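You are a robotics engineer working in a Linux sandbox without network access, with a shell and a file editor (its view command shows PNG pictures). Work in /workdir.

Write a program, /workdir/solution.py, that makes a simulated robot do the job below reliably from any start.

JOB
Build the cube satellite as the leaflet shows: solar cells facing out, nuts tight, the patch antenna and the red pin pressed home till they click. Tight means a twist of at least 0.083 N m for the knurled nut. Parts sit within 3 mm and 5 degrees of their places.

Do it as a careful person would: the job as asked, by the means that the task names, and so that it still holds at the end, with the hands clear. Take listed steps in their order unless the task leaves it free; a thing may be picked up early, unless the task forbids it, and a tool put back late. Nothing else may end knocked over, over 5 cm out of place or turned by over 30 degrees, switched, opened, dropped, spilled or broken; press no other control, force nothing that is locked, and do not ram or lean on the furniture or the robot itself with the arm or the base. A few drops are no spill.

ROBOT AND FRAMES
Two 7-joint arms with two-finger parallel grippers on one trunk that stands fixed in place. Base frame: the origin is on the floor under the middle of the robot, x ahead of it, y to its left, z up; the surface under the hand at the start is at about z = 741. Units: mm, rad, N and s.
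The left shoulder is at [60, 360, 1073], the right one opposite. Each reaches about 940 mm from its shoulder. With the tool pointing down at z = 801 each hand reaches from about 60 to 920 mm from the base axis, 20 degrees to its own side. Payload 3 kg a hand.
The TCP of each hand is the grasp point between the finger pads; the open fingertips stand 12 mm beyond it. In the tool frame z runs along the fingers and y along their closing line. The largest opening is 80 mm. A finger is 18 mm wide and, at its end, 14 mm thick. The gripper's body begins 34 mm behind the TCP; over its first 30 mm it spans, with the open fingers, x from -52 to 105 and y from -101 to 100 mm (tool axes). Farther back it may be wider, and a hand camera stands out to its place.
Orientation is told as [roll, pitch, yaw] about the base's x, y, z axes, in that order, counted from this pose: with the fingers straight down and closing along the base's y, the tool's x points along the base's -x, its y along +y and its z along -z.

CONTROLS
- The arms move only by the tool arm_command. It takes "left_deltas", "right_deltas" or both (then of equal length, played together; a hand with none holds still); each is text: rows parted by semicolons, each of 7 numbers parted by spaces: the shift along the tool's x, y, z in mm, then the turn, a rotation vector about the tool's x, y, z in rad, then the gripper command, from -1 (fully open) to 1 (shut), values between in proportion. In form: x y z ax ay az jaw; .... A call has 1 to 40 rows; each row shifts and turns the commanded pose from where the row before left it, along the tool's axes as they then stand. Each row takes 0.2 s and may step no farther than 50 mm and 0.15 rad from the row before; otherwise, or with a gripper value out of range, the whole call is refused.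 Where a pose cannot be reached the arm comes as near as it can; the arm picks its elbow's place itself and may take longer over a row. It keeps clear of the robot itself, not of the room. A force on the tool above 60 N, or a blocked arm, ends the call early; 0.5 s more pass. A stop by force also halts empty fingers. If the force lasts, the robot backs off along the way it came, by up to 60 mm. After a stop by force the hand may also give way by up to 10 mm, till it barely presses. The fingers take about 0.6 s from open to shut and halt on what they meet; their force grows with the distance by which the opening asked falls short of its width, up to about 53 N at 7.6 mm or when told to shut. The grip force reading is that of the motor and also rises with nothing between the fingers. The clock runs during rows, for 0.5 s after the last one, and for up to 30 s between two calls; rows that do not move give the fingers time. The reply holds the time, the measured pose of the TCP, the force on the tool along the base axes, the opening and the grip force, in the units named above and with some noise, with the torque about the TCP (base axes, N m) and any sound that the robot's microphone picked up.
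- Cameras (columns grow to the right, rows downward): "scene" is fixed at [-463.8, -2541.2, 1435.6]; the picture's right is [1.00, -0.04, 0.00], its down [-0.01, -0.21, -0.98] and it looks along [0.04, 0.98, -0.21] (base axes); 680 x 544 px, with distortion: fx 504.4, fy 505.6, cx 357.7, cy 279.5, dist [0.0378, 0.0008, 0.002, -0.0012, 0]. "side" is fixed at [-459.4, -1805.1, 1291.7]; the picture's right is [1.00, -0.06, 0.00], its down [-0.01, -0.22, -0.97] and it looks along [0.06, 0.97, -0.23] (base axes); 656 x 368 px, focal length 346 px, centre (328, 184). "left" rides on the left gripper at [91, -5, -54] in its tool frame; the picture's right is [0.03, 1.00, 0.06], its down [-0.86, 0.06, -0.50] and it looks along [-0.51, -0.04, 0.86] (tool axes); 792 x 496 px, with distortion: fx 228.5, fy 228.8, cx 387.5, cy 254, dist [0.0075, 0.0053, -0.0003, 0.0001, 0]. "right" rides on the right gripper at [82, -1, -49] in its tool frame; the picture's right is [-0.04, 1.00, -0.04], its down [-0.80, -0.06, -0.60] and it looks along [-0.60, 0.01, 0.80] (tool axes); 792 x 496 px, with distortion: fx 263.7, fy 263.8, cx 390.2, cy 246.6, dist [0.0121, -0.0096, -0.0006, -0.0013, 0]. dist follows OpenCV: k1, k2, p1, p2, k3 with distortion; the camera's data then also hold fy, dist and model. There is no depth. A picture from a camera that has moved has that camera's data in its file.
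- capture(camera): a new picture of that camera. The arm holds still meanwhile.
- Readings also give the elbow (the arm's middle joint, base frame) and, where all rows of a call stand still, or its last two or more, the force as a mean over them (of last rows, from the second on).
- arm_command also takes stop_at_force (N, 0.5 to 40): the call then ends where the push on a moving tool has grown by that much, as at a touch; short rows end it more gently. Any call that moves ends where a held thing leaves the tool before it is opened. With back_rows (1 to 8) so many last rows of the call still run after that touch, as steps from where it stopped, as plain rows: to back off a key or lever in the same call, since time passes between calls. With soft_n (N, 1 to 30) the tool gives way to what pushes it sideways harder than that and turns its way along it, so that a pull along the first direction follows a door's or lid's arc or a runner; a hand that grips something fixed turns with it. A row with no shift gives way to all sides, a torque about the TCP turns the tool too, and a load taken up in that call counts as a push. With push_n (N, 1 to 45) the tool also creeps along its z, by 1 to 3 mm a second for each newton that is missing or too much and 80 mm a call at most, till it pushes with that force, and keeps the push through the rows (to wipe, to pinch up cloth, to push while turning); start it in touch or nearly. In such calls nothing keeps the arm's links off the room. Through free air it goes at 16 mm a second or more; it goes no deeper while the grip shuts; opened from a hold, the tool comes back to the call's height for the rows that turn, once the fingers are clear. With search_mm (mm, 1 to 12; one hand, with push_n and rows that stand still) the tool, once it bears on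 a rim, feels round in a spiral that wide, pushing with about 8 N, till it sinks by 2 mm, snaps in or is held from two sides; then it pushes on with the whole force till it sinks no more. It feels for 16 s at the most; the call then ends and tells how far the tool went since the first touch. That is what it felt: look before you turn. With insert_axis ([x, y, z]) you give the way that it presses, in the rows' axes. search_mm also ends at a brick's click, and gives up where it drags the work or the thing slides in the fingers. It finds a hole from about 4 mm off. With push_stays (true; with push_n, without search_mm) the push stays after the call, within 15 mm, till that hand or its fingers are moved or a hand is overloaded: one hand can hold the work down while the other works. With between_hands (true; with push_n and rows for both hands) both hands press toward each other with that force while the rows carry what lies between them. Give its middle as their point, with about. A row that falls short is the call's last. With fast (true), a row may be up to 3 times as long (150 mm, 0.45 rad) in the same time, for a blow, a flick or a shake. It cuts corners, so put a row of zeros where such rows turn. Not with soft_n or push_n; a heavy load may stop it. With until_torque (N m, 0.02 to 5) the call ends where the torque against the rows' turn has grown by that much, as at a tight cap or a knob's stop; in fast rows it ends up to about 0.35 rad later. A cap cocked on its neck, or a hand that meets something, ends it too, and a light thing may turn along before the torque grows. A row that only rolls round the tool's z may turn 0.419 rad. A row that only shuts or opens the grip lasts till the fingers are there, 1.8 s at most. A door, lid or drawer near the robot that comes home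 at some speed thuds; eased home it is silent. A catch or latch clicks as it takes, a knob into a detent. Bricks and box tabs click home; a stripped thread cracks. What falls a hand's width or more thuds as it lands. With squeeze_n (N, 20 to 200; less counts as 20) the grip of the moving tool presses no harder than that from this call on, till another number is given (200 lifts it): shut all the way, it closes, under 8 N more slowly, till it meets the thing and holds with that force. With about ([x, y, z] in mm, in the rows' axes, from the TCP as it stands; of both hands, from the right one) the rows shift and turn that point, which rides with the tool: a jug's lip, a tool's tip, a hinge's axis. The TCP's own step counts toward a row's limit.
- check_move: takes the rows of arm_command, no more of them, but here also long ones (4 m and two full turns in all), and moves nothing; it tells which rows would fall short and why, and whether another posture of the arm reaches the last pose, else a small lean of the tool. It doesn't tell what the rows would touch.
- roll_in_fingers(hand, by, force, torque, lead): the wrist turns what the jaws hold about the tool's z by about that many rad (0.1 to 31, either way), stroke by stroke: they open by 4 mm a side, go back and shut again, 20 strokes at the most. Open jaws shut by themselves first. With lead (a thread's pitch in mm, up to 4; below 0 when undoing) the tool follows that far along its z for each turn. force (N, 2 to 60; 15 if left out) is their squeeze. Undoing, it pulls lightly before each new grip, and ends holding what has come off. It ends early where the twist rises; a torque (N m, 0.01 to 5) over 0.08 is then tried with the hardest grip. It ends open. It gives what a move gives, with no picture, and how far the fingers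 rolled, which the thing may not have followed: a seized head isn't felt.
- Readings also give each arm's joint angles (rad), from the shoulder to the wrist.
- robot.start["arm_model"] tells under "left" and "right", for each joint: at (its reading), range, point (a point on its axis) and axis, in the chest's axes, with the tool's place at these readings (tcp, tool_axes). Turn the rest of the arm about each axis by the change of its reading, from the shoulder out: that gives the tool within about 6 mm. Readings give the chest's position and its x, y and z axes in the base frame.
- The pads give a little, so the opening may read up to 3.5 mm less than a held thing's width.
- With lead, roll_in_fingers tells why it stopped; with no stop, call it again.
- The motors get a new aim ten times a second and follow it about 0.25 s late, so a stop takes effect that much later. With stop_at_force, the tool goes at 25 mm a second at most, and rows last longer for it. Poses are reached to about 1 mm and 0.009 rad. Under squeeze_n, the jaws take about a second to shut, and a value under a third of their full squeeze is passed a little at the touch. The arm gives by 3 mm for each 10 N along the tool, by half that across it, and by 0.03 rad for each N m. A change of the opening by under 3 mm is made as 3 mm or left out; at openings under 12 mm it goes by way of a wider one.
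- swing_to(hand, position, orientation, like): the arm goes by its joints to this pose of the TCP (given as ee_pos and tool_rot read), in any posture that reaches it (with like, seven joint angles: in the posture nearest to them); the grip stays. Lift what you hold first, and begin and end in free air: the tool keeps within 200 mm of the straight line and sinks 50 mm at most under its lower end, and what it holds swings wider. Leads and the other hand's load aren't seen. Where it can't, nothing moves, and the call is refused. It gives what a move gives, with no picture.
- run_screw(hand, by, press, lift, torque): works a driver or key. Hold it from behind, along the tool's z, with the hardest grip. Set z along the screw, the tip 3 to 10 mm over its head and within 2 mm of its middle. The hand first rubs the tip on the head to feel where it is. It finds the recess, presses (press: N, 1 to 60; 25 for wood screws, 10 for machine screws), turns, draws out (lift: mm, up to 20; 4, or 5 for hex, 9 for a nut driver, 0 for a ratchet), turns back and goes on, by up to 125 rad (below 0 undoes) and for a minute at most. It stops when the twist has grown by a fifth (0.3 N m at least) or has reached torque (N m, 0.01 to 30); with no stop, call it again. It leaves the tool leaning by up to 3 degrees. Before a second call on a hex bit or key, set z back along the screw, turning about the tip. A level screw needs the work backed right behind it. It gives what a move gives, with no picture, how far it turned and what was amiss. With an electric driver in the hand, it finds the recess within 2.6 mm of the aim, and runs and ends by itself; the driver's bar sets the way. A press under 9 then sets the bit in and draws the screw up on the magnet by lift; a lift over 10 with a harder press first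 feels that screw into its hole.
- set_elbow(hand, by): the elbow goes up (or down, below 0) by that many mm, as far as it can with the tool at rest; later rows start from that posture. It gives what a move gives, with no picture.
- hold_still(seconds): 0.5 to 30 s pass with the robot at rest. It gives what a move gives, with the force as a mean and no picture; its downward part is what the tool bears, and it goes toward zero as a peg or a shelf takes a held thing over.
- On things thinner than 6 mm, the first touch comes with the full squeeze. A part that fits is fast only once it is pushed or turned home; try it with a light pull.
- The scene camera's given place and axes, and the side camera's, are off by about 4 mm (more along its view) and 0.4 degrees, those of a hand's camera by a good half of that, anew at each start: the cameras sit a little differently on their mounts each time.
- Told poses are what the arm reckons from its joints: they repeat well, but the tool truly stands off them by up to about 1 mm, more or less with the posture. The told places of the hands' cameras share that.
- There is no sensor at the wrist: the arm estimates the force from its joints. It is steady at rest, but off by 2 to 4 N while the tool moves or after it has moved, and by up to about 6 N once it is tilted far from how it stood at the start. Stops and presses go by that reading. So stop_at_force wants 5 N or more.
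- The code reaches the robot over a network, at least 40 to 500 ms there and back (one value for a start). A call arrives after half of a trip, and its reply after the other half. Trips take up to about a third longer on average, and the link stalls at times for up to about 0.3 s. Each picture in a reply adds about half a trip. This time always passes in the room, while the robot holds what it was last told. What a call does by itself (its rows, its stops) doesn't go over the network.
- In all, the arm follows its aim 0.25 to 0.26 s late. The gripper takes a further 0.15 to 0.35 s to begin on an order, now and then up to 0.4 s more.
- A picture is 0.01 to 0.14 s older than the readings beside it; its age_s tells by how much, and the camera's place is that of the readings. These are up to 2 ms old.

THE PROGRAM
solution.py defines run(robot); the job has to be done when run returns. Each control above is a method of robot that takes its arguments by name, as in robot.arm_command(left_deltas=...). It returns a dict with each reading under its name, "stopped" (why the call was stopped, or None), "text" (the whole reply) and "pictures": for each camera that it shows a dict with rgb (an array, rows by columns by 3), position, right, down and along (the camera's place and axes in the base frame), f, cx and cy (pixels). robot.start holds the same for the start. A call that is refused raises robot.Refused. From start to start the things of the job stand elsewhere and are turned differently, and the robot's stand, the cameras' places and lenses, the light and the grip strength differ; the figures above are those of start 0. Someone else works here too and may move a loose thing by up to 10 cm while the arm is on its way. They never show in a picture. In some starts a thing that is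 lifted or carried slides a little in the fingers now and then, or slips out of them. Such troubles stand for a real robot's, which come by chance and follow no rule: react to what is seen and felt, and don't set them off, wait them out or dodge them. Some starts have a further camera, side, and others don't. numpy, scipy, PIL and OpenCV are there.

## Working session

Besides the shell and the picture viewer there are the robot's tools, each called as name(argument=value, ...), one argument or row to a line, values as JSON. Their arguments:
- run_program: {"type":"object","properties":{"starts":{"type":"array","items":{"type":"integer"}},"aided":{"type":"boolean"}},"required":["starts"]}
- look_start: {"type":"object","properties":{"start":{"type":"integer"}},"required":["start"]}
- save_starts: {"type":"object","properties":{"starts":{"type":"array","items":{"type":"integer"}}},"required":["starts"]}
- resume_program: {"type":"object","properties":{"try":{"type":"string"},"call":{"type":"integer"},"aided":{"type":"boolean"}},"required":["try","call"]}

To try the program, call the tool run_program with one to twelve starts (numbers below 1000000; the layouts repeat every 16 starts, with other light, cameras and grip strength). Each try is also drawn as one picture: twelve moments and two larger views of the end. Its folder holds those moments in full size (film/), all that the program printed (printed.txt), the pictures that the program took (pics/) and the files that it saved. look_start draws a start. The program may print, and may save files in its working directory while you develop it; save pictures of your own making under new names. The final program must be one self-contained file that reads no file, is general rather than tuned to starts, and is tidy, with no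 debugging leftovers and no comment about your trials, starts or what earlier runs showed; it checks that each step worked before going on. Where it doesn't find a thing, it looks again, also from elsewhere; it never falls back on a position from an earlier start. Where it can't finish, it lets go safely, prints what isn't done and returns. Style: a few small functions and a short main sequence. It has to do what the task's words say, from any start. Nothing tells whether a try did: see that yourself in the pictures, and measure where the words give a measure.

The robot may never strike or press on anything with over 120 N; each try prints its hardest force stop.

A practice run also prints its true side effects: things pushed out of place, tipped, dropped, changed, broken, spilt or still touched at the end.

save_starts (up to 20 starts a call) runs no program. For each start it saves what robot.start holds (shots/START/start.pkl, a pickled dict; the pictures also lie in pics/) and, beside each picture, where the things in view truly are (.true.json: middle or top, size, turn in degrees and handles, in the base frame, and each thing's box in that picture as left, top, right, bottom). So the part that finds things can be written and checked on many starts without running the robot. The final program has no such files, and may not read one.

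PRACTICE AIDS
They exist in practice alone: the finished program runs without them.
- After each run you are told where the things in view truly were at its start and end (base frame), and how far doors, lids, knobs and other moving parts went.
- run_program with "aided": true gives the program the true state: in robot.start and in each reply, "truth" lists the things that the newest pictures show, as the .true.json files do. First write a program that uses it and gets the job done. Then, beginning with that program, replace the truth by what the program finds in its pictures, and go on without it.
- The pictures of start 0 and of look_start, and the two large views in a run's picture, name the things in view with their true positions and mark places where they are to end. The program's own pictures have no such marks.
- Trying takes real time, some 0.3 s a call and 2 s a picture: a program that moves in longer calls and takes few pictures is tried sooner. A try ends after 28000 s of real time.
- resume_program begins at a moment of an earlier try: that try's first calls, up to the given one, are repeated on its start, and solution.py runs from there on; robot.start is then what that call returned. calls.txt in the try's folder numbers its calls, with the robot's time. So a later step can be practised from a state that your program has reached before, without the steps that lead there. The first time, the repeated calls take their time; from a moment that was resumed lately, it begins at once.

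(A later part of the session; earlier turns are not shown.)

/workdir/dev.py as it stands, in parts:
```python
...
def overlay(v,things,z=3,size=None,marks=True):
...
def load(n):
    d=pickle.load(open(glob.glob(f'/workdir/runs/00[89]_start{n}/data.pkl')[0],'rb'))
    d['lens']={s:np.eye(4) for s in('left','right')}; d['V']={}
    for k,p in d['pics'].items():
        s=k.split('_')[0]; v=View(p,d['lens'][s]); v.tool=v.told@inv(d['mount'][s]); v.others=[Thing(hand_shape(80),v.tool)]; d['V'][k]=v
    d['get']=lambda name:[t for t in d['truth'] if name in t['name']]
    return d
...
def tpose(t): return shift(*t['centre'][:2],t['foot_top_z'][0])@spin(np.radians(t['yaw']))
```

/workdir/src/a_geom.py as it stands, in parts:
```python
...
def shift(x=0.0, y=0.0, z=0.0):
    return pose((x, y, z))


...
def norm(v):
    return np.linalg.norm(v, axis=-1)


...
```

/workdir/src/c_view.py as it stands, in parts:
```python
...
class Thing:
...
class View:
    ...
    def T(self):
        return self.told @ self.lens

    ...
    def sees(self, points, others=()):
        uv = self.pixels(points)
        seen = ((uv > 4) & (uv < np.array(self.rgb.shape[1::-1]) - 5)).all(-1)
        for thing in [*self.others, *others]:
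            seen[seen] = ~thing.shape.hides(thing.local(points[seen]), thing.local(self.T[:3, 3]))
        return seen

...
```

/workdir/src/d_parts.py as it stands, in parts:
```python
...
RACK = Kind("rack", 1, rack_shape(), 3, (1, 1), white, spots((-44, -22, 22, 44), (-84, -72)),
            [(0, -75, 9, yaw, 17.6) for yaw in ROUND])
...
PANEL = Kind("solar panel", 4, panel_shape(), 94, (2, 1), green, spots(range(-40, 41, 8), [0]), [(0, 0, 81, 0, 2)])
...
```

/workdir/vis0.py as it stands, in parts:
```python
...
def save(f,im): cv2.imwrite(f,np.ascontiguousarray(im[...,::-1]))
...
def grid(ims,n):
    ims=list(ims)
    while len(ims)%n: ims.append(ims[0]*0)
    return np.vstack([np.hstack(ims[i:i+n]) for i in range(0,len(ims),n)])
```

```bash
cd /workdir && cat src/g_bench.py src/h_plan.py src/i_job.py mk.py x/log.py x/m1.py
```

```text
# ---------------------------------------------------------------- what is known of the table and the things on it

SEEN = 0.4
LOOSE_KINDS = (RACK, DECK, RADIO, BATTERY, COMPUTER, PATCH, NUT, SPACER, PIN)


class Bench:
    def __init__(self):
        self.frame, self.loose, self.used = None, [], []
        self.bare = self.mat = self.ground = None

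    @property
    def table(self):
        return self.frame.T[2, 3]

    @property
    def scale(self):
        return self.frame.scale

    def things(self, *without):
        return [thing for thing in (self.frame, *self.loose) if thing not in without]

    def all_of(self, kind):
        return [thing for thing in self.loose if thing.kind is kind]

    def find_frame(self, views):
        """Finds the empty frame, whose size and foot give the kit's scale and the table's height."""
        poses = [found for z in range(729, 754, 6) for found in likely_poses(FRAME, views, z, 0.96, 2)]
        tries = []
        for _, T in sorted(poses, key=lambda one: -one[0])[:4]:
            near = best_views(views, T[:3, 3])
            for scale in (0.92, 0.96, 1.0):
                tries.append(fit(Thing(frame_shape(), T, scale, FRAME), near, (5, 5, 5, 1e-4, 1e-4, 0.1, 0.02)))
        best = max(tries, key=lambda thing: thing.support)
        near = best_views(views, best.T[:3, 3])
        tries = [fit(replace(best, T=best.T @ turn), near, (5, 5, 5, 1e-4, 1e-4, 0.1, 0.02)) for turn in QUARTERS]
        self.frame = max(tries, key=lambda thing: thing.support)
        return self.frame.support > SEEN

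    def map_ground(self, views):
        """Heights of what is no part of the kit: the trays with their rims, and the leaflet that leans at the back."""
        self.bare, self.mat = bare_mat(views, self.table)
        inside = distance_to(self.bare | ~self.mat & (GRID[..., 0] < 980))
        trays, leaflet = ((distance_to((inside > 68) & zone) < 100) & (inside > 0)
                          for zone in (GRID[..., 0] < 980, GRID[..., 0] >= 980))
        self.ground = np.where(trays, np.where(inside < 9, 11, 4), leaflet * np.minimum(2.1 * inside, 260))

    def place_of(self, seat):
        """A pose that is given in the frame's nominal axes, in the base's."""
        return self.frame.T @ pose(self.scale * seat[:3, 3], turn_of(seat))

    def room_under(self, points, things):
        """By how much the points could sink before one of them touches something."""
        room = (points[:, 2] - self.table - self.ground[cells(points)]).min()
        for thing in things:
            local = thing.local(points[norm(points[:, :2] - thing.T[:2, 3]) < thing.shape.radius + 3])[:, None]
            low, high = thing.shape.boxes[:, 0], thing.shape.boxes[:, 1]
            over = ((local > low - 1.5) & (local < high + 1.5))[..., :2].all(2)
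            room = np.min(thing.scale * (local - high)[..., 2][over], initial=room)
        return room

    def floor_under(self, thing):
        around = footprint([thing], 10) & ~footprint([thing], 3)
        return self.table + 4 * (self.bare[around].mean() < 0.3)

    def find(self, kind, views):
        """Adds the things of the kind that the views show and that are not known yet."""
        missing = kind.count - len(self.all_of(kind)) - self.used.count(kind)
        if missing <= 0:
            return
        allowed = self.mat & ~footprint(self.things(), 2)
        tries = []
        for _, T in likely_poses(kind, views, self.table + 2, self.scale, 2 * missing + 2, allowed):
            thing = Thing(kind.shape, T, self.scale, kind)
            T[2, 3] = self.floor_under(thing)
            near = best_views(views, T[:3, 3])
            for k in range(kind.turns[0] // kind.turns[1]):
                turned = replace(thing, T=T @ spin(2 * np.pi * k / kind.turns[0]))
                tries.append(fit(turned, near, reaches=FAR[1:], others=self.things()))
        for thing in sorted(tries, key=lambda one: -one.support):
            taken = footprint(self.things(), 2)[cells(thing.T[:3, 3])]
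            if missing and not taken and thing.support > SEEN and colour_share(thing, views) > 0.4:
                self.loose.append(thing)
                missing -= 1


# ---------------------------------------------------------------- the leaflet's steps, and how to take the parts

@dataclass
class Step:
    """seats: equally good end poses in the frame's axes. entry: how far above them the part first meets its guide."""
    kind: Kind
    seats: list
    entry: float


def threaded(kind, z, x=0.0, y=0.0):
    turns = min(kind.turns[1], 12)
    return Step(kind, [shift(x, y, z) @ spin(2 * np.pi * k / turns) for k in range(turns)], ROD_TIP - z)


def storey(board, z):
    return [threaded(board, z), threaded(SPACER, z + 1.7, -33, 0), threaded(SPACER, z + 1.7, 33, 4)]


STACK = [*storey(BATTERY, 20.3), *storey(COMPUTER, 50), threaded(RADIO, 79.7)]
WALLS = [Step(PANEL, [turn @ shift(0, -47.1, 16.1)], RAIL_TOP - 16.1) for turn in QUARTERS]
TOP = [threaded(DECK, 81.4), *(threaded(NUT, 111.1, x, y) for x, y in RODS),
       Step(PIN, [shift(0, -36, 120.8) @ spin(2 * yaw) @ spin(np.pi / 2, Y) @ shift(z=-7) for yaw in ROUND], 18),
       Step(PATCH, [shift(z=123.9) @ turn for turn in QUARTERS], 6.5)]
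GAP = 4.0


@dataclass
class Grip:
    """tool: the tool's pose in the part's axes. goal: the part's pose at the end."""
    arm: Arm
    part: Thing
    tool: np.ndarray
    width: float
    goal: np.ndarray
    cost: float

    @cached_property
    def skin(self):
        return hand_skin(self.width + 2 * GAP)


def grips(arms, part, goals):
    """The ways within reach to take the part and bring it to one of the goals, the easiest first."""
    found = []
    for (x, y, tips, yaw, width), half, lean in product(part.kind.grips, (0, np.pi), np.radians(range(-45, 46, 9))):
        place = part.scale * np.array([x, y, tips]) + (12 * np.cos(lean) + 9 * abs(np.sin(lean))) * Z
        tool = shift(*place) @ spin(yaw + half) @ spin(lean, Y) @ DOWN
        for arm in arms:
            cost = 10 * abs(lean) + np.hypot(x, y) / 10 + arm.strain(part.T @ tool)
            for goal in goals if np.isfinite(cost) else []:
                end = goal @ tool
                total = cost + arm.strain(end) + 10 * (1 + end[2, 2]) + arm.wrist(part.T @ tool)[0] / 1000
                found.append(Grip(arm, part, tool, part.scale * width, goal, total))
    return sorted((grip for grip in found if np.isfinite(grip.cost)), key=lambda grip: grip.cost)


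def best_grip(bench, arms, part, goals, lift=0.0):
    """The easiest grip with room for the hand, both at the part and that far above the goal."""
    for grip in grips(arms, part, goals):
        others = bench.things(part)
        if (bench.room_under(apply(part.T @ grip.tool, grip.skin), [part, *others]) > 1
                and bench.room_under(apply(grip.goal @ grip.tool, grip.skin), others) > -lift):
            return grip
    return None


# ---------------------------------------------------------------- the job

class Builder:
    def __init__(self, robot):
        self.robot, self.bench = robot, Bench()
        self.arms = [Arm(robot, side) for side in ("left", "right")]

    def park(self, arm):
        home = shift(420, 480 * arm.sign, 1080) @ DOWN
        if norm((arm.aim - home)[:3, 3]) > 5:
            arm.move(arm.within_reach(shift(z=max(1000 - arm.aim[2, 3], 0)) @ arm.aim), home)

    def travel(self, arm, goal, load=None):
        """Up, over everything on the table and down to the goal, with the other arm out of the way."""
        self.park(self.arms[arm is self.arms[0]])
        points = np.vstack([hand_skin(80)] + ([load.at(load.shape.corners)] if load else []))
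        hang = max(-(points @ T[2, :3]).min() for T in (arm.aim, goal))
        height = (self.bench.table if self.bench.frame else 755) + 160 + hang
        tops = [arm.within_reach(shift(z=height - T[2, 3]) @ T) for T in (arm.aim, goal) if T[2, 3] < height]
        if not arm.move(*tops, goal):
            raise Trouble("the arm did not get to its goal")

    def overview(self, arm):
        views = []
        for y, distance in (350, 340), (70, 360):
            self.travel(arm, arm.within_reach(arm.facing(np.array([725, y * arm.sign, 741]), distance, lean=0.33)))
            views.append(arm.look())
        return views

    def circle(self, arm):
        """Views of the frame from several sides."""
        views, middle = [], self.bench.frame.at(60 * Z)
        ahead = np.arctan2(*(middle - arm.shoulder)[1::-1])
        for yaw, lean, distance in (0, 0.45, 240), (-1.2, 0, 230), (0, 0, 230), (1.2, 0, 230), (0, -0.35, 290):
            T = arm.facing(middle, distance, ahead + yaw, lean)
            self.travel(arm, arm.within_reach(shift(z=max(self.bench.table + 180 - T[2, 3], 0)) @ T))
            views.append(arm.look())
        return views

    def survey(self):
        """Finds the frame, corrects the cameras' places on it, and finds all the rest."""
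        bench, views, rounds = self.bench, [], []
        for arm in self.arms:
            views += [arm.view_of(self.robot.start), *self.overview(arm)]
        if not bench.find_frame(views[:3]) and not bench.find_frame(views[3:]):
            raise Trouble("the frame is not to be seen")
        for arm in self.arms[::-1]:
            around = self.circle(arm)
            rounds.append((around, fit(bench.frame, around, (5, 5, 8, 1e-4, 1e-4, 0.05, 0.02), FAR + 3 * NEAR,
                                       lens_spread=(2.5, 0.005))))
        for _, frame in rounds:
            frame.T[2, 3], frame.scale = np.mean([(one.T[2, 3], one.scale) for _, one in rounds], 0) if frame is rounds[0][1] else (rounds[0][1].T[2, 3], rounds[0][1].scale)
        for around, frame in rounds:
            bench.frame = fit(frame, around, (2, 2, 1e-3, 1e-4, 1e-4, 0.02, 1e-5), 2 * NEAR, lens_spread=(2.5, 0.005))
        bench.map_ground(views)
        for kind in LOOSE_KINDS:
            bench.find(kind, views)

    def follow(self, thing, view, spread=FLAT, reaches=FAR):
        """Updates the thing's pose from a new view; tells whether it is there."""
        others = self.bench.things(thing)
        tries = [fit(thing, [view], spread, rounds, others) for rounds in (NEAR, reaches)]
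        best = max(tries, key=lambda one: one.support)
        if best.support > SEEN:
            thing.T = best.T
        return best.support > SEEN

    def take(self, grip):
        """Takes the part; returns it in the tool's axes."""
        arm, part = grip.arm, grip.part
        arm.opening = min(grip.width + 30, 80)
        self.travel(arm, shift(z=45) @ part.T @ grip.tool)
        if not self.follow(part, arm.look()):
            raise Trouble(f"the {part.kind.name} is no longer there")
        goal = part.T @ grip.tool
        arm.grip(grip.width + 2 * GAP)
        arm.settle(shift(z=25) @ goal, 0 * Z, 0.6)
        if not arm.move(goal, stop_at_force=10):
            raise Trouble(f"the fingers met something at the {part.kind.name}")
        held = inv(arm.T) @ part.T
        if not -4 < arm.grip(0) - grip.width < 2:
            raise Trouble(f"the {part.kind.name} is not in the fingers")
        self.bench.loose.remove(part)
        return replace(part, T=held)

    def inspect(self, arm, load):
        """Sees how the load sits in the fingers and where the frame is."""
        view = arm.look()
        seen = fit(replace(load, T=view.tool @ load.T), [view], (1, 1, 0.3, 0.005, 0.005, 0.02, 1e-5), FAR[1:],
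                   axes=view.tool[:3, :3])
        load.T = inv(view.tool) @ seen.T
        view.others.append(seen)
        if not self.follow(self.bench.frame, view, (2, 2, 1e-3, 1e-4, 1e-4, 0.03, 1e-5)):
            raise Trouble("the frame is no longer there")

    def mount(self, step):
        bench = self.bench
        goals = [bench.place_of(seat) for seat in step.seats]
        entry = bench.scale * step.entry
        choices = [best_grip(bench, self.arms, part, goals, entry - 15) for part in bench.all_of(step.kind)]
        grip = min(filter(None, choices), key=lambda one: one.cost)
        arm, seat = grip.arm, next(seat for seat, goal in zip(step.seats, goals) if goal is grip.goal)
        load = self.take(grip)

        def tool_at(lift):
            return shift(z=lift) @ bench.place_of(seat) @ inv(load.T)

        self.travel(arm, tool_at(entry + 20), load)
        self.inspect(arm, load)
        arm.settle(tool_at(entry + 4), load.T[:3, 3], 0.4)
        lowest = max(3 - bench.room_under(apply(tool_at(0), grip.skin), bench.things()), 0)
        arm.move(tool_at(lowest), stop_at_force=8)
        arm.grip(grip.width + 2 * GAP)
        arm.move(tool_at(entry + 20))
        arm.grip(80)
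        fit(replace(load, T=bench.place_of(seat)), [arm.look()], (1, 1, 3, 0.01, 0.01, 0.02, 1e-5), others=[bench.frame])
        bench.frame.shape.join(step.kind.shape, seat, edges=False)
        bench.used.append(step.kind)
import glob,sys,pickle,base64
# usage: mk.py [x/main.py [rundir call]]   (no args: clean final program)
s=''.join(open(f).read() for f in sorted(glob.glob('/workdir/src/*.py')))
if len(sys.argv)>1:
    st=None; call=0
    if len(sys.argv)>3:
        call=int(sys.argv[3]); st=base64.b64encode(pickle.load(open(glob.glob(f'/workdir/runs/{sys.argv[2]}*/states.pkl')[0],'rb'))[call]).decode()
    s+='\n\nSTATE=%r\nSTATE_CALL=%d\n'%(st,call)+open('/workdir/x/log.py').read()+open(sys.argv[1]).read()
open('/workdir/solution.py','w').write(s)
# ---- development wrapper: logs calls, views and fits; saves/restores state for resume
import pickle,base64,zlib,traceback,sys,time as _time
np.set_printoptions(suppress=True,precision=2,linewidth=200)
KINDS={k.name:k for k in(FRAME,PANEL,*LOOSE_KINDS)}
LOG={'views':[],'fits':[]}; _out=[]; NCALL=[0]; TRUTH=[[]]
def say(*a): _out.append(' '.join(str(x) for x in a))
class Spy:
    def __init__(s,r): s.r=r; s.start=r.start; s.Refused=r.Refused
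    def __getattr__(s,name):
        def call(**kw):
            r=getattr(s.r,name)(**kw); NCALL[0]+=1; s.last=r
            if r.get('truth'): TRUTH[0]=r['truth']
            if name!='capture':
                side=kw.get('hand') or('left' if 'left_deltas' in kw else 'right'); o={k:v for k,v in kw.items() if 'deltas' not in k and k!='hand'}
                extra=[l for l in r['text'].split('\n') if l and not l.startswith(('left_','right_','time_s','chest','truth'))]
                say('#%d'%NCALL[0],side[0],name[:4],o or '',np.array(r[side+'_ee_pos']),'F',np.array(r[side+'_wrist_force']),'Tz',r[side+'_ft_torque'][2],'w',r[side+'_gripper_width'],r[side+'_finger_force'],' | '.join(extra)[:400])
            return r
        return call
_view_of=Arm.view_of
def view_of(self,reply):
    v=_view_of(self,reply); v.id=len(LOG['views']); p=dict(reply['pictures'][self.side]); p['rgb']=cv2.imencode('.jpg',np.ascontiguousarray(p['rgb'][...,::-1]),[cv2.IMWRITE_JPEG_QUALITY,96,cv2.IMWRITE_JPEG_SAMPLING_FACTOR,cv2.IMWRITE_JPEG_SAMPLING_FACTOR_444])[1]
    LOG['views'].append(dict(pic=p,side=self.side,tool=v.tool,width=self.width,call=NCALL[0],truth=reply.get('truth'),lens=self.lens)); say('#%d'%NCALL[0],'view',v.id,self.side); return v
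Arm.view_of=view_of
_fit=fit
def pack(t): return dict(kind=t.kind.name if t.kind else None,T=t.T.copy(),scale=t.scale,support=t.support,shape=None if t.kind and t.shape is t.kind.shape else(t.shape.edges,t.shape.boxes))
def unpack(d):
    k=KINDS.get(d['kind']); s=Shape()
    if d['shape'] is None: s=k.shape
    else: s.edges,s.boxes=d['shape']
    return Thing(s,d['T'],d['scale'],k,d['support'])
def fit(thing,views,*a,**kw):
    r=_fit(thing,views,*a,**kw); f=sys._getframe(1)
    while f.f_code.co_name.startswith('<'): f=f.f_back
    who=f.f_code.co_name
    if not who.startswith('find'):
        e=inv(thing.T)@r.T; LOG['fits'].append(dict(who=who,given=pack(thing),thing=pack(r),views=[v.id for v in views],others=[pack(t) for t in views[-1].others[1:]]))
        say('   fit',len(LOG['fits'])-1,who,r.kind.name if r.kind else '',[v.id for v in views],'sup %.2f'%r.support,'at',r.T[:3,3],'%.1f'%np.degrees(yaw_of(r.T)),'moved',e[:3,3],np.degrees(turn_of(e)))
    return r
Arm.call_number=NCALL
STATES={}
def keep(b,label):
    B=b.bench; d={k:v for k,v in B.__dict__.items() if k not in('frame','loose','used')}
    if d.get('ground') is not None: d['ground']=d['ground'].astype(np.int16)
    STATES[NCALL[0]]=zlib.compress(pickle.dumps(dict(label=label,frame=pack(B.frame),loose=[pack(t) for t in B.loose],used=[k.name for k in B.used],rest=d,arms=[{k:getattr(a,k) for k in('lens','aim','mount','opening')} for a in b.arms])))
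    say('=== STATE',label,'call',NCALL[0],'t',b.arms[0].reply['time_s'],b.arms[1].reply['time_s'],'real %.0f'%(_time.time()-_T0))
def begin(robot):
    robot=Spy(robot)
    if not STATE: return Builder(robot)
    s=pickle.loads(zlib.decompress(base64.b64decode(STATE))); NCALL[0]=STATE_CALL
    robot.start=dict(robot.start,pictures={k:dict(rgb=np.zeros((8,8,3),np.uint8),position=Z,right=X,down=Y,along=Z,f=1,cx=0,cy=0) for k in('left','right')})
    b=Builder(robot); B=b.bench; B.__dict__.update(s['rest']); B.frame=unpack(s['frame']); B.loose=[unpack(t) for t in s['loose']]; B.used=[KINDS[k] for k in s['used']]
    for a,d in zip(b.arms,s['arms']): a.__dict__.update(d)
    return b
def truth(*names):
    for t in TRUTH[0]:
        if any(n in t['name'] for n in names): say('   true',t['name'],t['centre'],t['yaw'],t['tilt'],t['foot_top_z'])
_T0=_time.time()
def run(robot):
    try: main(begin(robot))
    except Exception: say(traceback.format_exc()[-900:]); print(_out[-1][-300:])
    open('log.txt','w').write('\n'.join(_out)+'\n'); pickle.dump(LOG,open('log.pkl','wb')); pickle.dump(STATES,open('states.pkl','wb'))
def main(b):
    b.survey(); say('table',b.bench.table,'size',b.bench.scale*130,[a.lens[:3,3] for a in b.arms]); keep(b,'survey')
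    for i,step in enumerate(STACK):
        b.mount(step); truth(step.kind.name,'frame'); keep(b,'stack%d'%i)
```

View /workdir/start0/pics/000_right.png

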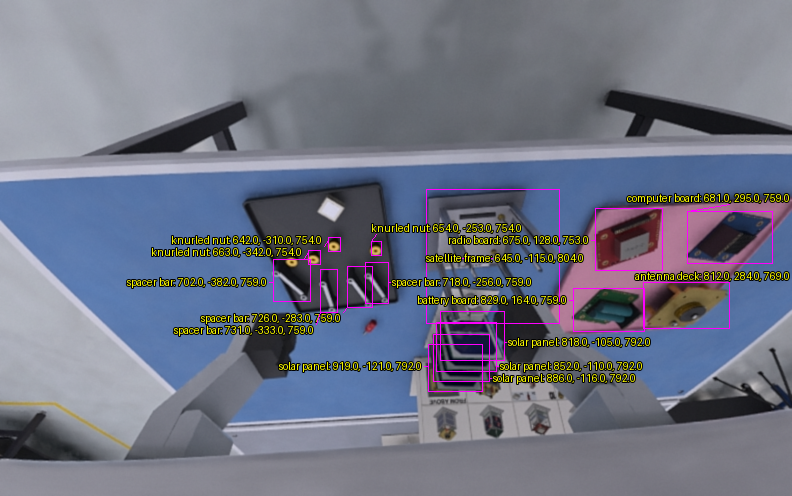

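```bash
cd /workdir && cat dev.py bundle.py t7.py t9.py; ls runs runs/010*; head -c 2500 truth_all.txt
```

```text
import glob,pickle,json,sys,os
for _f in sorted(glob.glob('/workdir/src/*.py')): exec(compile(open(_f).read(),_f,'exec'))
np.set_printoptions(suppress=True,precision=3,linewidth=200)
from vis0 import loadp,save,grid
def told_tool(r,side):
    T=shift(*r[side+'_ee_pos']); T[:3,:3]=Rotation.from_euler('xyz',r[side+'_tool_rot']).as_matrix(); return T@DOWN
def mount_of(start,side):
    return inv(told_tool(start,side))@View(start['pictures'][side],np.eye(4)).told
def mkview(f,lens,mount,opening=80):
    v=View(loadp(f),lens); v.others=[Thing(hand_shape(opening),v.told@inv(mount))]; return v
def overlay(v,things,z=3,size=None,marks=True):
    uvs=[v.outline(t,[o for o in things if o is not t]) for t in things]
    al=np.vstack([u[1] for u in uvs])
    if len(al)==0: return np.zeros((size or 100,size or 100,3),np.uint8)
    c=(al.min(0)+al.max(0))/2; h=(al.max(0)-al.min(0)).max()/2+8
    if size: z=size/(2*h)
    n=int(round(2*h*z)); M=np.array([[-z,0,(c[0]+h)*z],[0,-z,(c[1]+h)*z]])
    im=cv2.warpAffine(np.ascontiguousarray(v.rgb),M,(size or n,size or n),flags=cv2.INTER_CUBIC)
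    for _,uv,nr in uvs:
        if not len(uv) or not marks: continue
        o,w=v.edges_near(uv,nr,1.5)
        for p,a,b in zip(uv@M[:,:2].T+M[:,2],o,w):
            cv2.circle(im,(int(p[0]*8),int(p[1]*8)),8,(0,255,0) if abs(a)<.8 and b>.4 else (255,0,0),-1,cv2.LINE_AA,3)
    return im
def ortho(v,T,xs,ys,z,res,gridmm=10):
    u,w=np.meshgrid(np.arange(xs[0],xs[1],1/res),np.arange(ys[1],ys[0],-1/res))
    uv=v.pixels(apply(T,np.stack([u,w,u*0+z],-1))).astype(np.float32)
    im=cv2.remap(np.ascontiguousarray(v.rgb),uv[...,0],uv[...,1],cv2.INTER_CUBIC)
    if gridmm:
        for x in np.arange(np.ceil(xs[0]/gridmm)*gridmm,xs[1],gridmm):
            for y in np.arange(np.ceil(ys[0]/gridmm)*gridmm,ys[1],gridmm):
                cv2.drawMarker(im,(int(round((x-xs[0])*res)),int(round((ys[1]-y)*res))),(255,0,0) if x or y else (255,255,0),0,4)
    return im
def load(n):
    d=pickle.load(open(glob.glob(f'/workdir/runs/00[89]_start{n}/data.pkl')[0],'rb'))
    d['lens']={s:np.eye(4) for s in('left','right')}; d['V']={}
    for k,p in d['pics'].items():
        s=k.split('_')[0]; v=View(p,d['lens'][s]); v.tool=v.told@inv(d['mount'][s]); v.others=[Thing(hand_shape(80),v.tool)]; d['V'][k]=v
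    d['get']=lambda name:[t for t in d['truth'] if name in t['name']]
    return d
STARTS=[17,18,19,20,21,22,23,24,25,27,28,29,30,31]
def tpose(t): return shift(*t['centre'][:2],t['foot_top_z'][0])@spin(np.radians(t['yaw']))
from dev import *
def bundle(fn,P,sets,iters=8,reach=2,psig=.7,verbose=True):
    """sets: list of dict(thing,views,spread,lens_spread,others)"""
    names=list(P); p=np.array([P[k] for k in names],float); p0=p.copy()
    for s in sets:
        s.setdefault('T0',s['thing'].T.copy()); s.setdefault('s0',s['thing'].scale); s.setdefault('L0',s['views'][0].lens.copy())
    for it in range(iters):
        S=fn(**dict(zip(names,p))); dS=[]
        for i in range(len(p)):
            for h in(1e-3,-1e-3):
                q=p.copy(); q[i]+=h; e=fn(**dict(zip(names,q))).edges
                if len(e)==len(S.edges): dS.append((e-S.edges)/h); break
        dS=np.array(dS); Hp=np.eye(len(p))/psig**2*30; gp=-(p-p0)/psig**2*30; back=[]; sup=[]
        for s in sets:
            t=s['thing']; t.shape=S; L=s['views'][0].lens
            sig=np.r_[s['spread'],np.repeat(s.get('lens_spread') or(1e-6,1e-6),3)]; dl=inv(s['L0'])@L
            st=np.r_[t.T[:3,3]-s['T0'][:3,3],turn_of(t.T@inv(s['T0'])),t.scale/s['s0']-1,dl[:3,3],turn_of(dl)]
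            n=13+len(p); H=np.zeros((n,n)); g=np.zeros(n); H[:13,:13]=np.diag(sig**-2.); g[:13]=-st/sig**2
            for v in s['views']:
                e=S.edges; sight=t.local(v.T[:3,3])-e[:,:3]; out=unit(np.cross(e[:,3:6],sight)); pts=e[:,:3]+e[:,9:]*out
                keep=(e[:,6:9]*sight).sum(1)>=0; keep[keep]=v.sees(t.at(pts[keep]),[t,*s.get('others',[])])
                idx=np.flatnonzero(keep)
                if len(idx)<3: continue
                W=t.at(pts[idx]); uv=v.pixels(W); al=v.pixels(t.at(pts[idx]+e[idx,3:6]))-uv; k=norm(al)>.15
                idx,W,uv,nr=idx[k],W[k],uv[k],unit(al[k])[:,::-1]*[1,-1]
                o,w=v.edges_near(uv,nr,reach); J=edge_jacobian(v,t,W,nr)
                dp=(dS[:,idx,:3]+dS[:,idx,9:]*out[idx])@t.T[:3,:3].T*t.scale
                J=np.c_[J,(dp*J[:,:3]).sum(-1).T]; sup.append((w*(abs(o)<.5)).mean()); w=w/(1+(o/(.3*reach))**2)**2/.6**2
                H+=J.T@(J*w[:,None]); g+=J.T@(w*o)
            A=np.linalg.inv(H[:13,:13]); B=H[:13,13:]; Hp+=H[13:,13:]-B.T@A@B; gp+=g[13:]-B.T@A@g[:13]; back.append((A,B,g[:13]))
        d=np.linalg.solve(Hp,gp); p+=d
        for s,(A,B,g) in zip(sets,back):
            x=A@(g-B@d); t=s['thing']; t.T=shift(*(t.T[:3,3]+x[:3]))@pose(turn=x[3:6])@shift(*-t.T[:3,3])@t.T; t.scale*=1+x[6]
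            if s.get('lens_spread'): s['views'][0].lens[:]=s['views'][0].lens@pose(x[7:10],x[10:])
        if verbose and(it in(0,iters//2,iters-1)): print(it,'%.3f'%np.mean(sup),' '.join('%s=%.2f'%a for a in zip(names,p)))
    return dict(zip(names,p))
from bundle import *
def fs(b,bz,pl,pz,sx,sy0,sy1,sz,r0,r1,r2,rz,sr,soz,rr,ax,ay,by,cy,dy):
    frame = Shape(3).box((-b, b), (-b, b), (0, bz)).rect((-pl, pl), (-pl, pl), pz).solid((-pl, pl), (-pl, pl), (bz, pz))
    frame.join(Shape(1.5).box((-sx, sx), (sy0, sy1), (pz, sz),True))
    rail = Shape(1).rect((r1, r2), (r1, r2), rz).rect((r0, r1), (r0, r1), rz)
    rail.solid((r1, r2), (r1, r2), (15.4, rz)).solid((r0, r1), (r0, r1), (15.4, rz)).solid((42, 50), (42, 50), (15.4, rz - 8))
    for quarter in QUARTERS: frame.join(rail, quarter)
    for x, y in [(-ax,ay),(ax,by),(-ax,cy),(ax,dy)]:
        frame.join(Shape(1.5).drum(x, y, sr, (pz,soz),True)).barrel(x, y, rr, (19.5, ROD_TIP - 3))
    return frame
P=dict(b=65,bz=6.1,pl=50,pz=15.4,sx=24.6,sy0=37.5,sy1=42.5,sz=20,r0=41.6,r1=44.7,r2=50,rz=120.2,sr=4.5,soz=19.5,rr=1.9,ax=33,ay=30,by=34,cy=-30,dy=-26)
C=pickle.load(open('cals.pkl','rb')); sets=[]
for n in STARTS:
    d=load(n); t=d['get']('frame')[0]
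    for s in('left','right'):
        L,T,sc=C[n,s]; d['lens'][s][:]=L; V=[v for k,v in d['V'].items() if k.startswith(s) and('cal' in k or 'mid' in k)]
        for v in V: v.rgb=np.empty(v.rgb.shape[:2]+(0,))
        sets.append(dict(n=(n,s),thing=Thing(None,T,sc),views=V,spread=(5,5,.15,1e-4,1e-4,.05,.0006),lens_spread=(2,.004),T0=tpose(t),s0=t['size'][0]/130,L0=np.eye(4)))
P=bundle(fs,P,sets,24)
for s in sets:
    F=s['thing']; fit([F],s['views'],(5,5,8,1e-4,1e-4,.05,.03),(2,)*12,lens_spread=(3,.006)); L=s['views'][0].lens
    C[s['n']]=(L.copy(),F.T,F.scale)
print('dz',np.array([s['thing'].T[2,3]-s['T0'][2,3] for s in sets]).round(1)); print('dsize',np.array([(s['thing'].scale-s['s0'])*130 for s in sets]).round(1))
A=np.array([np.r_[s['views'][0].lens[:3,3],1e3*turn_of(s['views'][0].lens)] for s in sets]); print(A.mean(0),A.std(0))
pickle.dump(C,open('cals2.pkl','wb'))
from dev import *
import time
K={'battery':BATTERY,'computer':COMPUTER,'radio':RADIO,'deck':DECK,'spacer':SPACER,'nut':NUT,'patch':PATCH,'safety':PIN,'rack':RACK}
C=pickle.load(open('cals2.pkl','rb'))
def one(n):
    cv2.setNumThreads(1)
    d=load(n); t=d['get']('frame')[0]; t0=time.time(); b=Bench()
    b.find_frame([d['V'][k] for k in('left_start','left_side','left_mid')]); e=inv(tpose(t))@b.frame.T
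    row=['F %.2f %s %.0f ds%.1f'%(b.frame.support,e[:3,3].round(0),np.degrees(yaw_of(e)),b.scale*130-t['size'][0])]; t1=time.time()
    for s in('left','right'): d['lens'][s][:]=C[n,s][0]
    b.frame.T=(C[n,'left'][1]+C[n,'right'][1])/2; b.frame.scale=s=(C[n,'left'][2]+C[n,'right'][2])/2
    V=[v for k,v in d['V'].items() if k.split('_')[1] in('start','side','mid')]
    b.map_ground(V)
    for k in LOOSE_KINDS: b.find(k,V)
    im=sum(a*w[...,None]**3 for a,w in[from_above(v,b.table) for v in V])/(1e-6+sum(from_above(v,b.table)[1]**3 for v in V))[...,None]; im=im.astype(np.uint8)
    im[b.bare]=(0,0,120); im[b.ground==11]=(0,255,0); im[b.ground>11,0]=255; im[~b.mat]//=2
    for name,k in K.items():
        tr=[tpose(t) for t in d['get'](name)]
        if name=='rack': tr=[tpose(min(d['get']('solar'),key=lambda t:t['centre'][0]))@shift(0,31*s,-5)]
        o=[]
        for th in b.all_of(k):
            e=[inv(T)@th.T for T in tr if norm(T[:2,3]-th.T[:2,3])<12]
            bad=e and(norm(e[0][:3,3])>2.6 or abs(wrap(yaw_of(e[0]),2*np.pi/k.turns[1]))>.1)
            o.append('%d%s'%(100*th.support,'?' if not e else '!%s%.0f'%(e[0][:3,3].round(0),np.degrees(yaw_of(e[0]))) if bad else ''))
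            e=k.shape.edges; e=e[abs(e[:,2]-k.level)<7.5]; im[cells(th.at(e[:,:3]))]=(255,255,0)
        row.append(name[:3]+':'+','.join(o)+(' MISSING' if len(o)<k.count else ''))
    print(n,' '.join(row),'%.0f+%.0fs'%(t1-t0,time.time()-t1),flush=True); return im[::-1,::-1][:,40:-40]
from multiprocessing import Pool
ims=Pool(2).map(one,[int(a) for a in sys.argv[1:]] or STARTS,1)
save('v/t.png',grid(ims,3))
runs:
002_start0
003_start0
004_start0
005_start0
006_start0
007_start0
008_start17
008_start18
009_start19
009_start20
009_start21
009_start22
009_start23
009_start24
009_start25
009_start27
009_start28
009_start29
009_start30
009_start31
010_start0

runs/010_start0:
calls.txt
film
film.png
log.pkl
log.txt
pics
printed.txt
solution.py
states.pkl
== start 0 [525.4, 157.9, 1056.8] [0.0, 0.0, 0.0] [510.5, -234.4, 1000.1] [0.0, 0.002, 0.0] [0.1, -0.0, 1073.1] [('scene', (544, 680, 3), 504.4), ('right', (496, 792, 3), 263.7), ('left', (496, 792, 3), 228.5), ('side', (368, 656, 3), 345.5)]
   antenna deck [812.0, 284.0, 769.0] [98.0, 98.0, 48.0] 80.0 0 [745.0, 793.0] 
   battery board [829.0, 164.0, 759.0] [86.0, 86.0, 29.0] -17.0 0 [745.0, 774.0] 
   computer board [681.0, 295.0, 759.0] [86.0, 86.0, 29.0] 168.0 0 [745.0, 774.0] 
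   knurled nut [642.0, -310.0, 754.0] [16.0, 16.0, 17.0] 131.0 0 [745.0, 762.0] 
   knurled nut [654.0, -253.0, 754.0] [16.0, 16.0, 17.0] -36.0 0 [745.0, 762.0] 
   knurled nut [663.0, -342.0, 754.0] [16.0, 16.0, 17.0] -165.0 0 [745.0, 762.0] 
   radio board [675.0, 128.0, 753.0] [86.0, 86.0, 16.0] 116.0 0 [745.0, 760.0] 
   satellite frame [645.0, -115.0, 804.0] [127.0, 127.0, 125.0] 92.0 0 [741.0, 866.0] 
   solar panel [818.0, -105.0, 792.0] [86.0, 2.0, 92.0] -99.0 1 [746.0, 838.0] 
   solar panel [852.0, -110.0, 792.0] [86.0, 2.0, 92.0] -99.0 1 [746.0, 838.0] 
   solar panel [886.0, -116.0, 792.0] [86.0, 2.0, 92.0] -99.0 1 [746.0, 838.0] 
   solar panel [919.0, -121.0, 792.0] [86.0, 2.0, 92.0] -99.0 1 [746.0, 838.0] 
   spacer bar [702.0, -382.0, 759.0] [10.0, 68.0, 27.0] 117.0 0 [745.0, 773.0] 
   spacer bar [718.0, -256.0, 759.0] [10.0, 68.0, 27.0] -68.0 0 [745.0, 773.0] 
   spacer bar [726.0, -283.0, 759.0] [10.0, 68.0, 27.0] -68.0 0 [745.0, 773.0] 
   spacer bar [731.0, -333.0, 759.0] [10.0, 68.0, 27.0] 94.0 0 [745.0, 773.0] 
== start 1 [486.9, 353.1, 1009.0] [0.0, 0.0, 0.0] [659.4, -164.7, 1106.7] [0.0, 0.0, 0.0] [-0.1, 0.0, 1073.0] [('scene', (544, 680, 3), 344.7), ('right', (496, 792, 3), 207.6), ('left', (496, 792, 3), 279.1), ('side', (368, 656, 3), 415.7)]
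   antenna deck [670.0, 446.0, 777.0] [98.0, 98.0, 48.0] -69.0 0 [753.0, 801.0] 
   battery board [814.0, 366.0, 768.0] [86.0, 86.0, 29.0] 49.0 0 [753.0, 782.0] 
   computer board [777.0, 506.0, 768.0] [86.0, 86.0, 29.0] -169.0 0 [753.0, 782.0] 
   knurled nut [670.0, -204.0, 761.0] [16.0, 16.0, 17.0] -104.0 0 [753.0, 770.0] 
   knurled nut [680.0, -147.0, 761.0] [16.0, 16.0, 17.0] -99.0 0 [753.0, 770.0] 
   knurled nut [704.0, -237.0, 761.0] [16.0, 16.0, 17.0] 151.0 0 [753.0, 770.0] 
   radio board [700.0, 311.0, 761.0] [86.0, 86.0, 16.0] -114.0 0 [753.0, 769.0] 
   satellite frame [641.0, 29.0, 812.0] [128.0, 128.0, 126.0] -172.0 0 [749.0, 875.0] 
   solar panel [798.0, 31.0, 800.0] [86.0, 2.0, 92.0] -86.0 1 [
```

```bash
cd /workdir && export OMP_NUM_THREADS=1 && time python3 t9.py 2>&1 | cut -c1-230; python3 -c "
from PIL import Image; print(Image.open('/workdir/v/t.png').size)"
```

```text
/workdir/src/f_find.py:84: RuntimeWarning: overflow encountered in multiply
  return CELL * cv2.distanceTransform((mask == 0).astype(np.uint8), cv2.DIST_L2, 5)
17 F 0.69 [-0.  1.  6.] -0 ds-0.8 bat:66 com:68 rad:65 dec:66 spa:88,88,85,84 nut:94,94?,94,92 pat:57? saf:65? rac:65 8+16s
18 F 0.78 [ 0.  1. -0.] 0 ds-0.0 bat:69 com:70 rad:68 dec:64 spa:83,83,81,79 nut:92,91,91,91 pat:61? saf:66? rac:47 8+18s
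19 F 0.62 [4. 0. 2.] 0 ds-0.3 bat:58 com:65 rad:59 dec:79 spa:82,81,78,71 nut:84,82,82,77 pat:56 saf:64 rac:55 8+17s
20 F 0.82 [ 0. -2.  2.] 1 ds-0.8 bat:65 com:65 rad:67 dec:65 spa:67,64,63,47 nut:92,90,88,87? pat:52? saf:57? rac:45 8+16s
21 F 0.62 [2. 2. 3.] -0 ds0.4 bat:62 com:65 rad:63 dec:58 spa:88,87,87,86 nut:95?,95,95,94 pat:57? saf:83? rac:67 9+16s
22 F 0.77 [-0.  2. -3.] 0 ds0.3 bat:79 com:73 rad:76 dec:73 spa:79,79,77,77 nut:88,88,88,87? pat:49? saf:62? rac:62 8+16s
23 F 0.79 [ 0. -0.  3.] -0 ds-0.8 bat:70 com:62 rad:61 dec:59 spa:90,90,89,89 nut:95,95?,95,95 pat:62? saf:70? rac:69 8+17s
24 F 0.66 [ 2. -1. -4.] 0 ds0.5 bat:60 com:65 rad:61 dec:63 spa:89,86,85,84 nut:95,95,94,94? pat:56? saf:70? rac:57 8+18s
25 F 0.63 [ 1. -0.  1.] 0 ds0.5 bat:51 com:57 rad:51 dec:56 spa:71,69,68,64 nut:75,70,70,69 pat:44 saf:71 rac:56 8+17s
27 F 0.80 [2. 1. 1.] 0 ds-0.1 bat:76 com:77 rad:70 dec:73 spa:77,76,75,72 nut:85,77?,75,73 pat:41? saf:84? rac:54 8+16s
28 F 0.63 [1. 1. 2.] 0 ds0.7 bat:63 com:62 rad:64 dec:61 spa:80,75,70,68 nut:94,92,89,85? pat:52? saf:66? rac:48 9+17s
29 F 0.57 [-4. -2. -0.] 1 ds0.1 bat:63 com:75 rad:66 dec:73 spa:84,83,81,78 nut:94,93,92,89? pat:52? saf:78? rac:64 8+17s
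30 F 0.75 [-4. -3.  1.] 0 ds-0.6 bat:66 com:77 rad:73 dec:75 spa:75,75,74,71 nut:80,78?,76,75 pat:58? saf:77? rac:66 8+19s
31 F 0.71 [ 2. -2.  1.] 0 ds0.5 bat:70 com:74 rad:71 dec:76 spa:85,83,75,65![0. 4. 0.]179 nut:91,91,85?,82 pat:60? saf:71? rac:61 7+20s
(1800, 1600)
real	2m58.422s
user	5m45.490s
sys	0m6.517s
```

View /workdir/v/t.png

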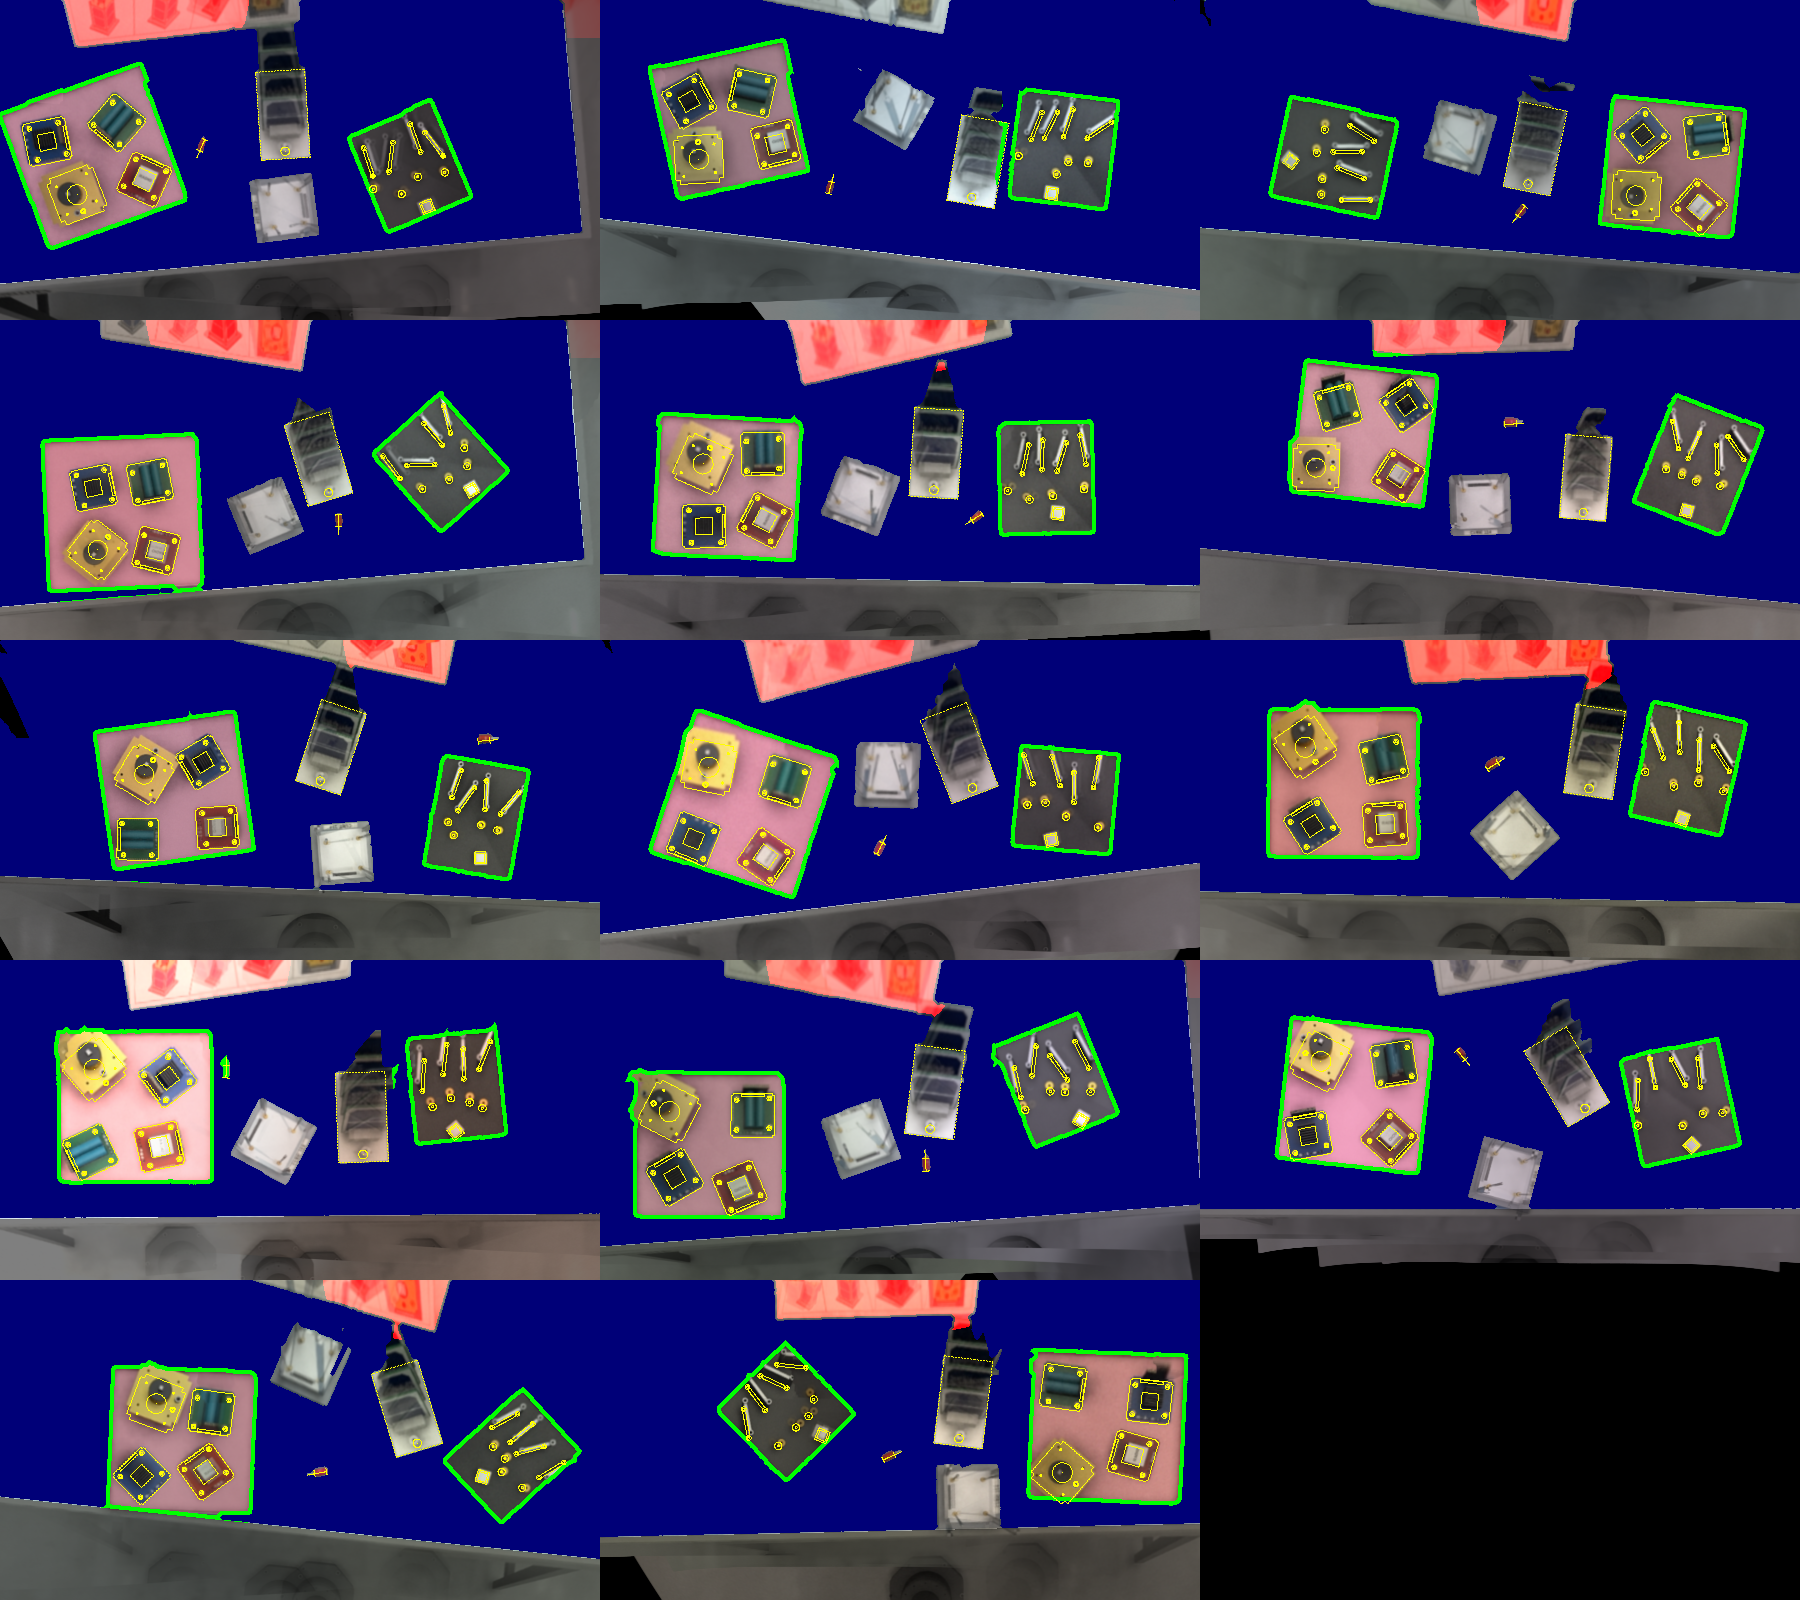

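```bash
cd /workdir && grep -E "==|solar" truth_all.txt | awk '/==/{printf "\n%s: ",$3} /solar/{printf "%s/%s ",$9,$10}'; echo; ls runs/004_start0 runs/005_start0 | tr '\n' ' '; cat > u1.py <<'E'
from dev import *
ims=[]
for n in (17,22,28):
    d=load(n); P=d['get']('solar'); c=np.mean([p['centre'] for p in P],0)
    vs=sorted(d['V'].items(),key=lambda kv:norm(kv[1].T[:3,3]-c)+500*(1-kv[1].sees(np.array([p['centre'] for p in P])).mean()))[:4]
    for k,v in vs:
        s=d['get']('frame')[0]['size'][0]/130
        th=[Thing(PANEL.shape,tpose(p),s) for p in P]+[Thing(RACK.shape,tpose(min(P,key=lambda t:t['centre'][0]))@shift(0,31*s,-5),s)]
        ims.append(overlay(v,th,size=380,marks=False))
save('v/t.png',grid(ims,4))
E
python3 u1.py
```

```text
0: -99.0/1 -99.0/1 -99.0/1 -99.0/1 
1: -86.0/1 -86.0/1 -86.0/1 -86.0/1 
2: -100.0/1 -100.0/1 -100.0/1 -100.0/1 
3: -101.0/1 -101.0/1 -101.0/1 -101.0/1 
4: -73.0/1 -73.0/1 -73.0/1 -73.0/1 
5: -93.0/1 -93.0/1 -93.0/1 -93.0/1 
6: -94.0/1 -94.0/1 -94.0/1 -94.0/1 
7: -108.0/1 -108.0/1 -108.0/1 -108.0/1 
8: -69.0/1 -69.0/1 -69.0/1 -69.0/1 
9: -98.0/1 -98.0/1 -98.0/1 -98.0/1 
10: -92.0/1 -92.0/1 -92.0/1 -92.0/1 
11: -88.0/1 -88.0/1 -88.0/1 -88.0/1 
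12: -98.0/1 -98.0/1 -98.0/1 -98.0/1 
13: -60.0/1 -60.0/1 -60.0/1 -60.0/1 
14: -73.0/1 -73.0/1 -73.0/1 -73.0/1 
15: -97.0/1 -97.0/1 -97.0/1 -97.0/1 
runs/004_start0: b0.pkl b1.pkl b2.pkl b3.pkl calls.txt f0.pkl f1.pkl f2.pkl f3.pkl f4.pkl f5.pkl f6.pkl f7.pkl film.png g0.pkl g1.pkl g2.pkl g3.pkl g4.pkl printed.txt s0.pkl s1.pkl s2.pkl s3.pkl solution.py  runs/005_start0: a.pkl b.pkl c.pkl calls.txt d.pkl e.pkl f.pkl film.png g.pkl printed.txt solution.py 
```

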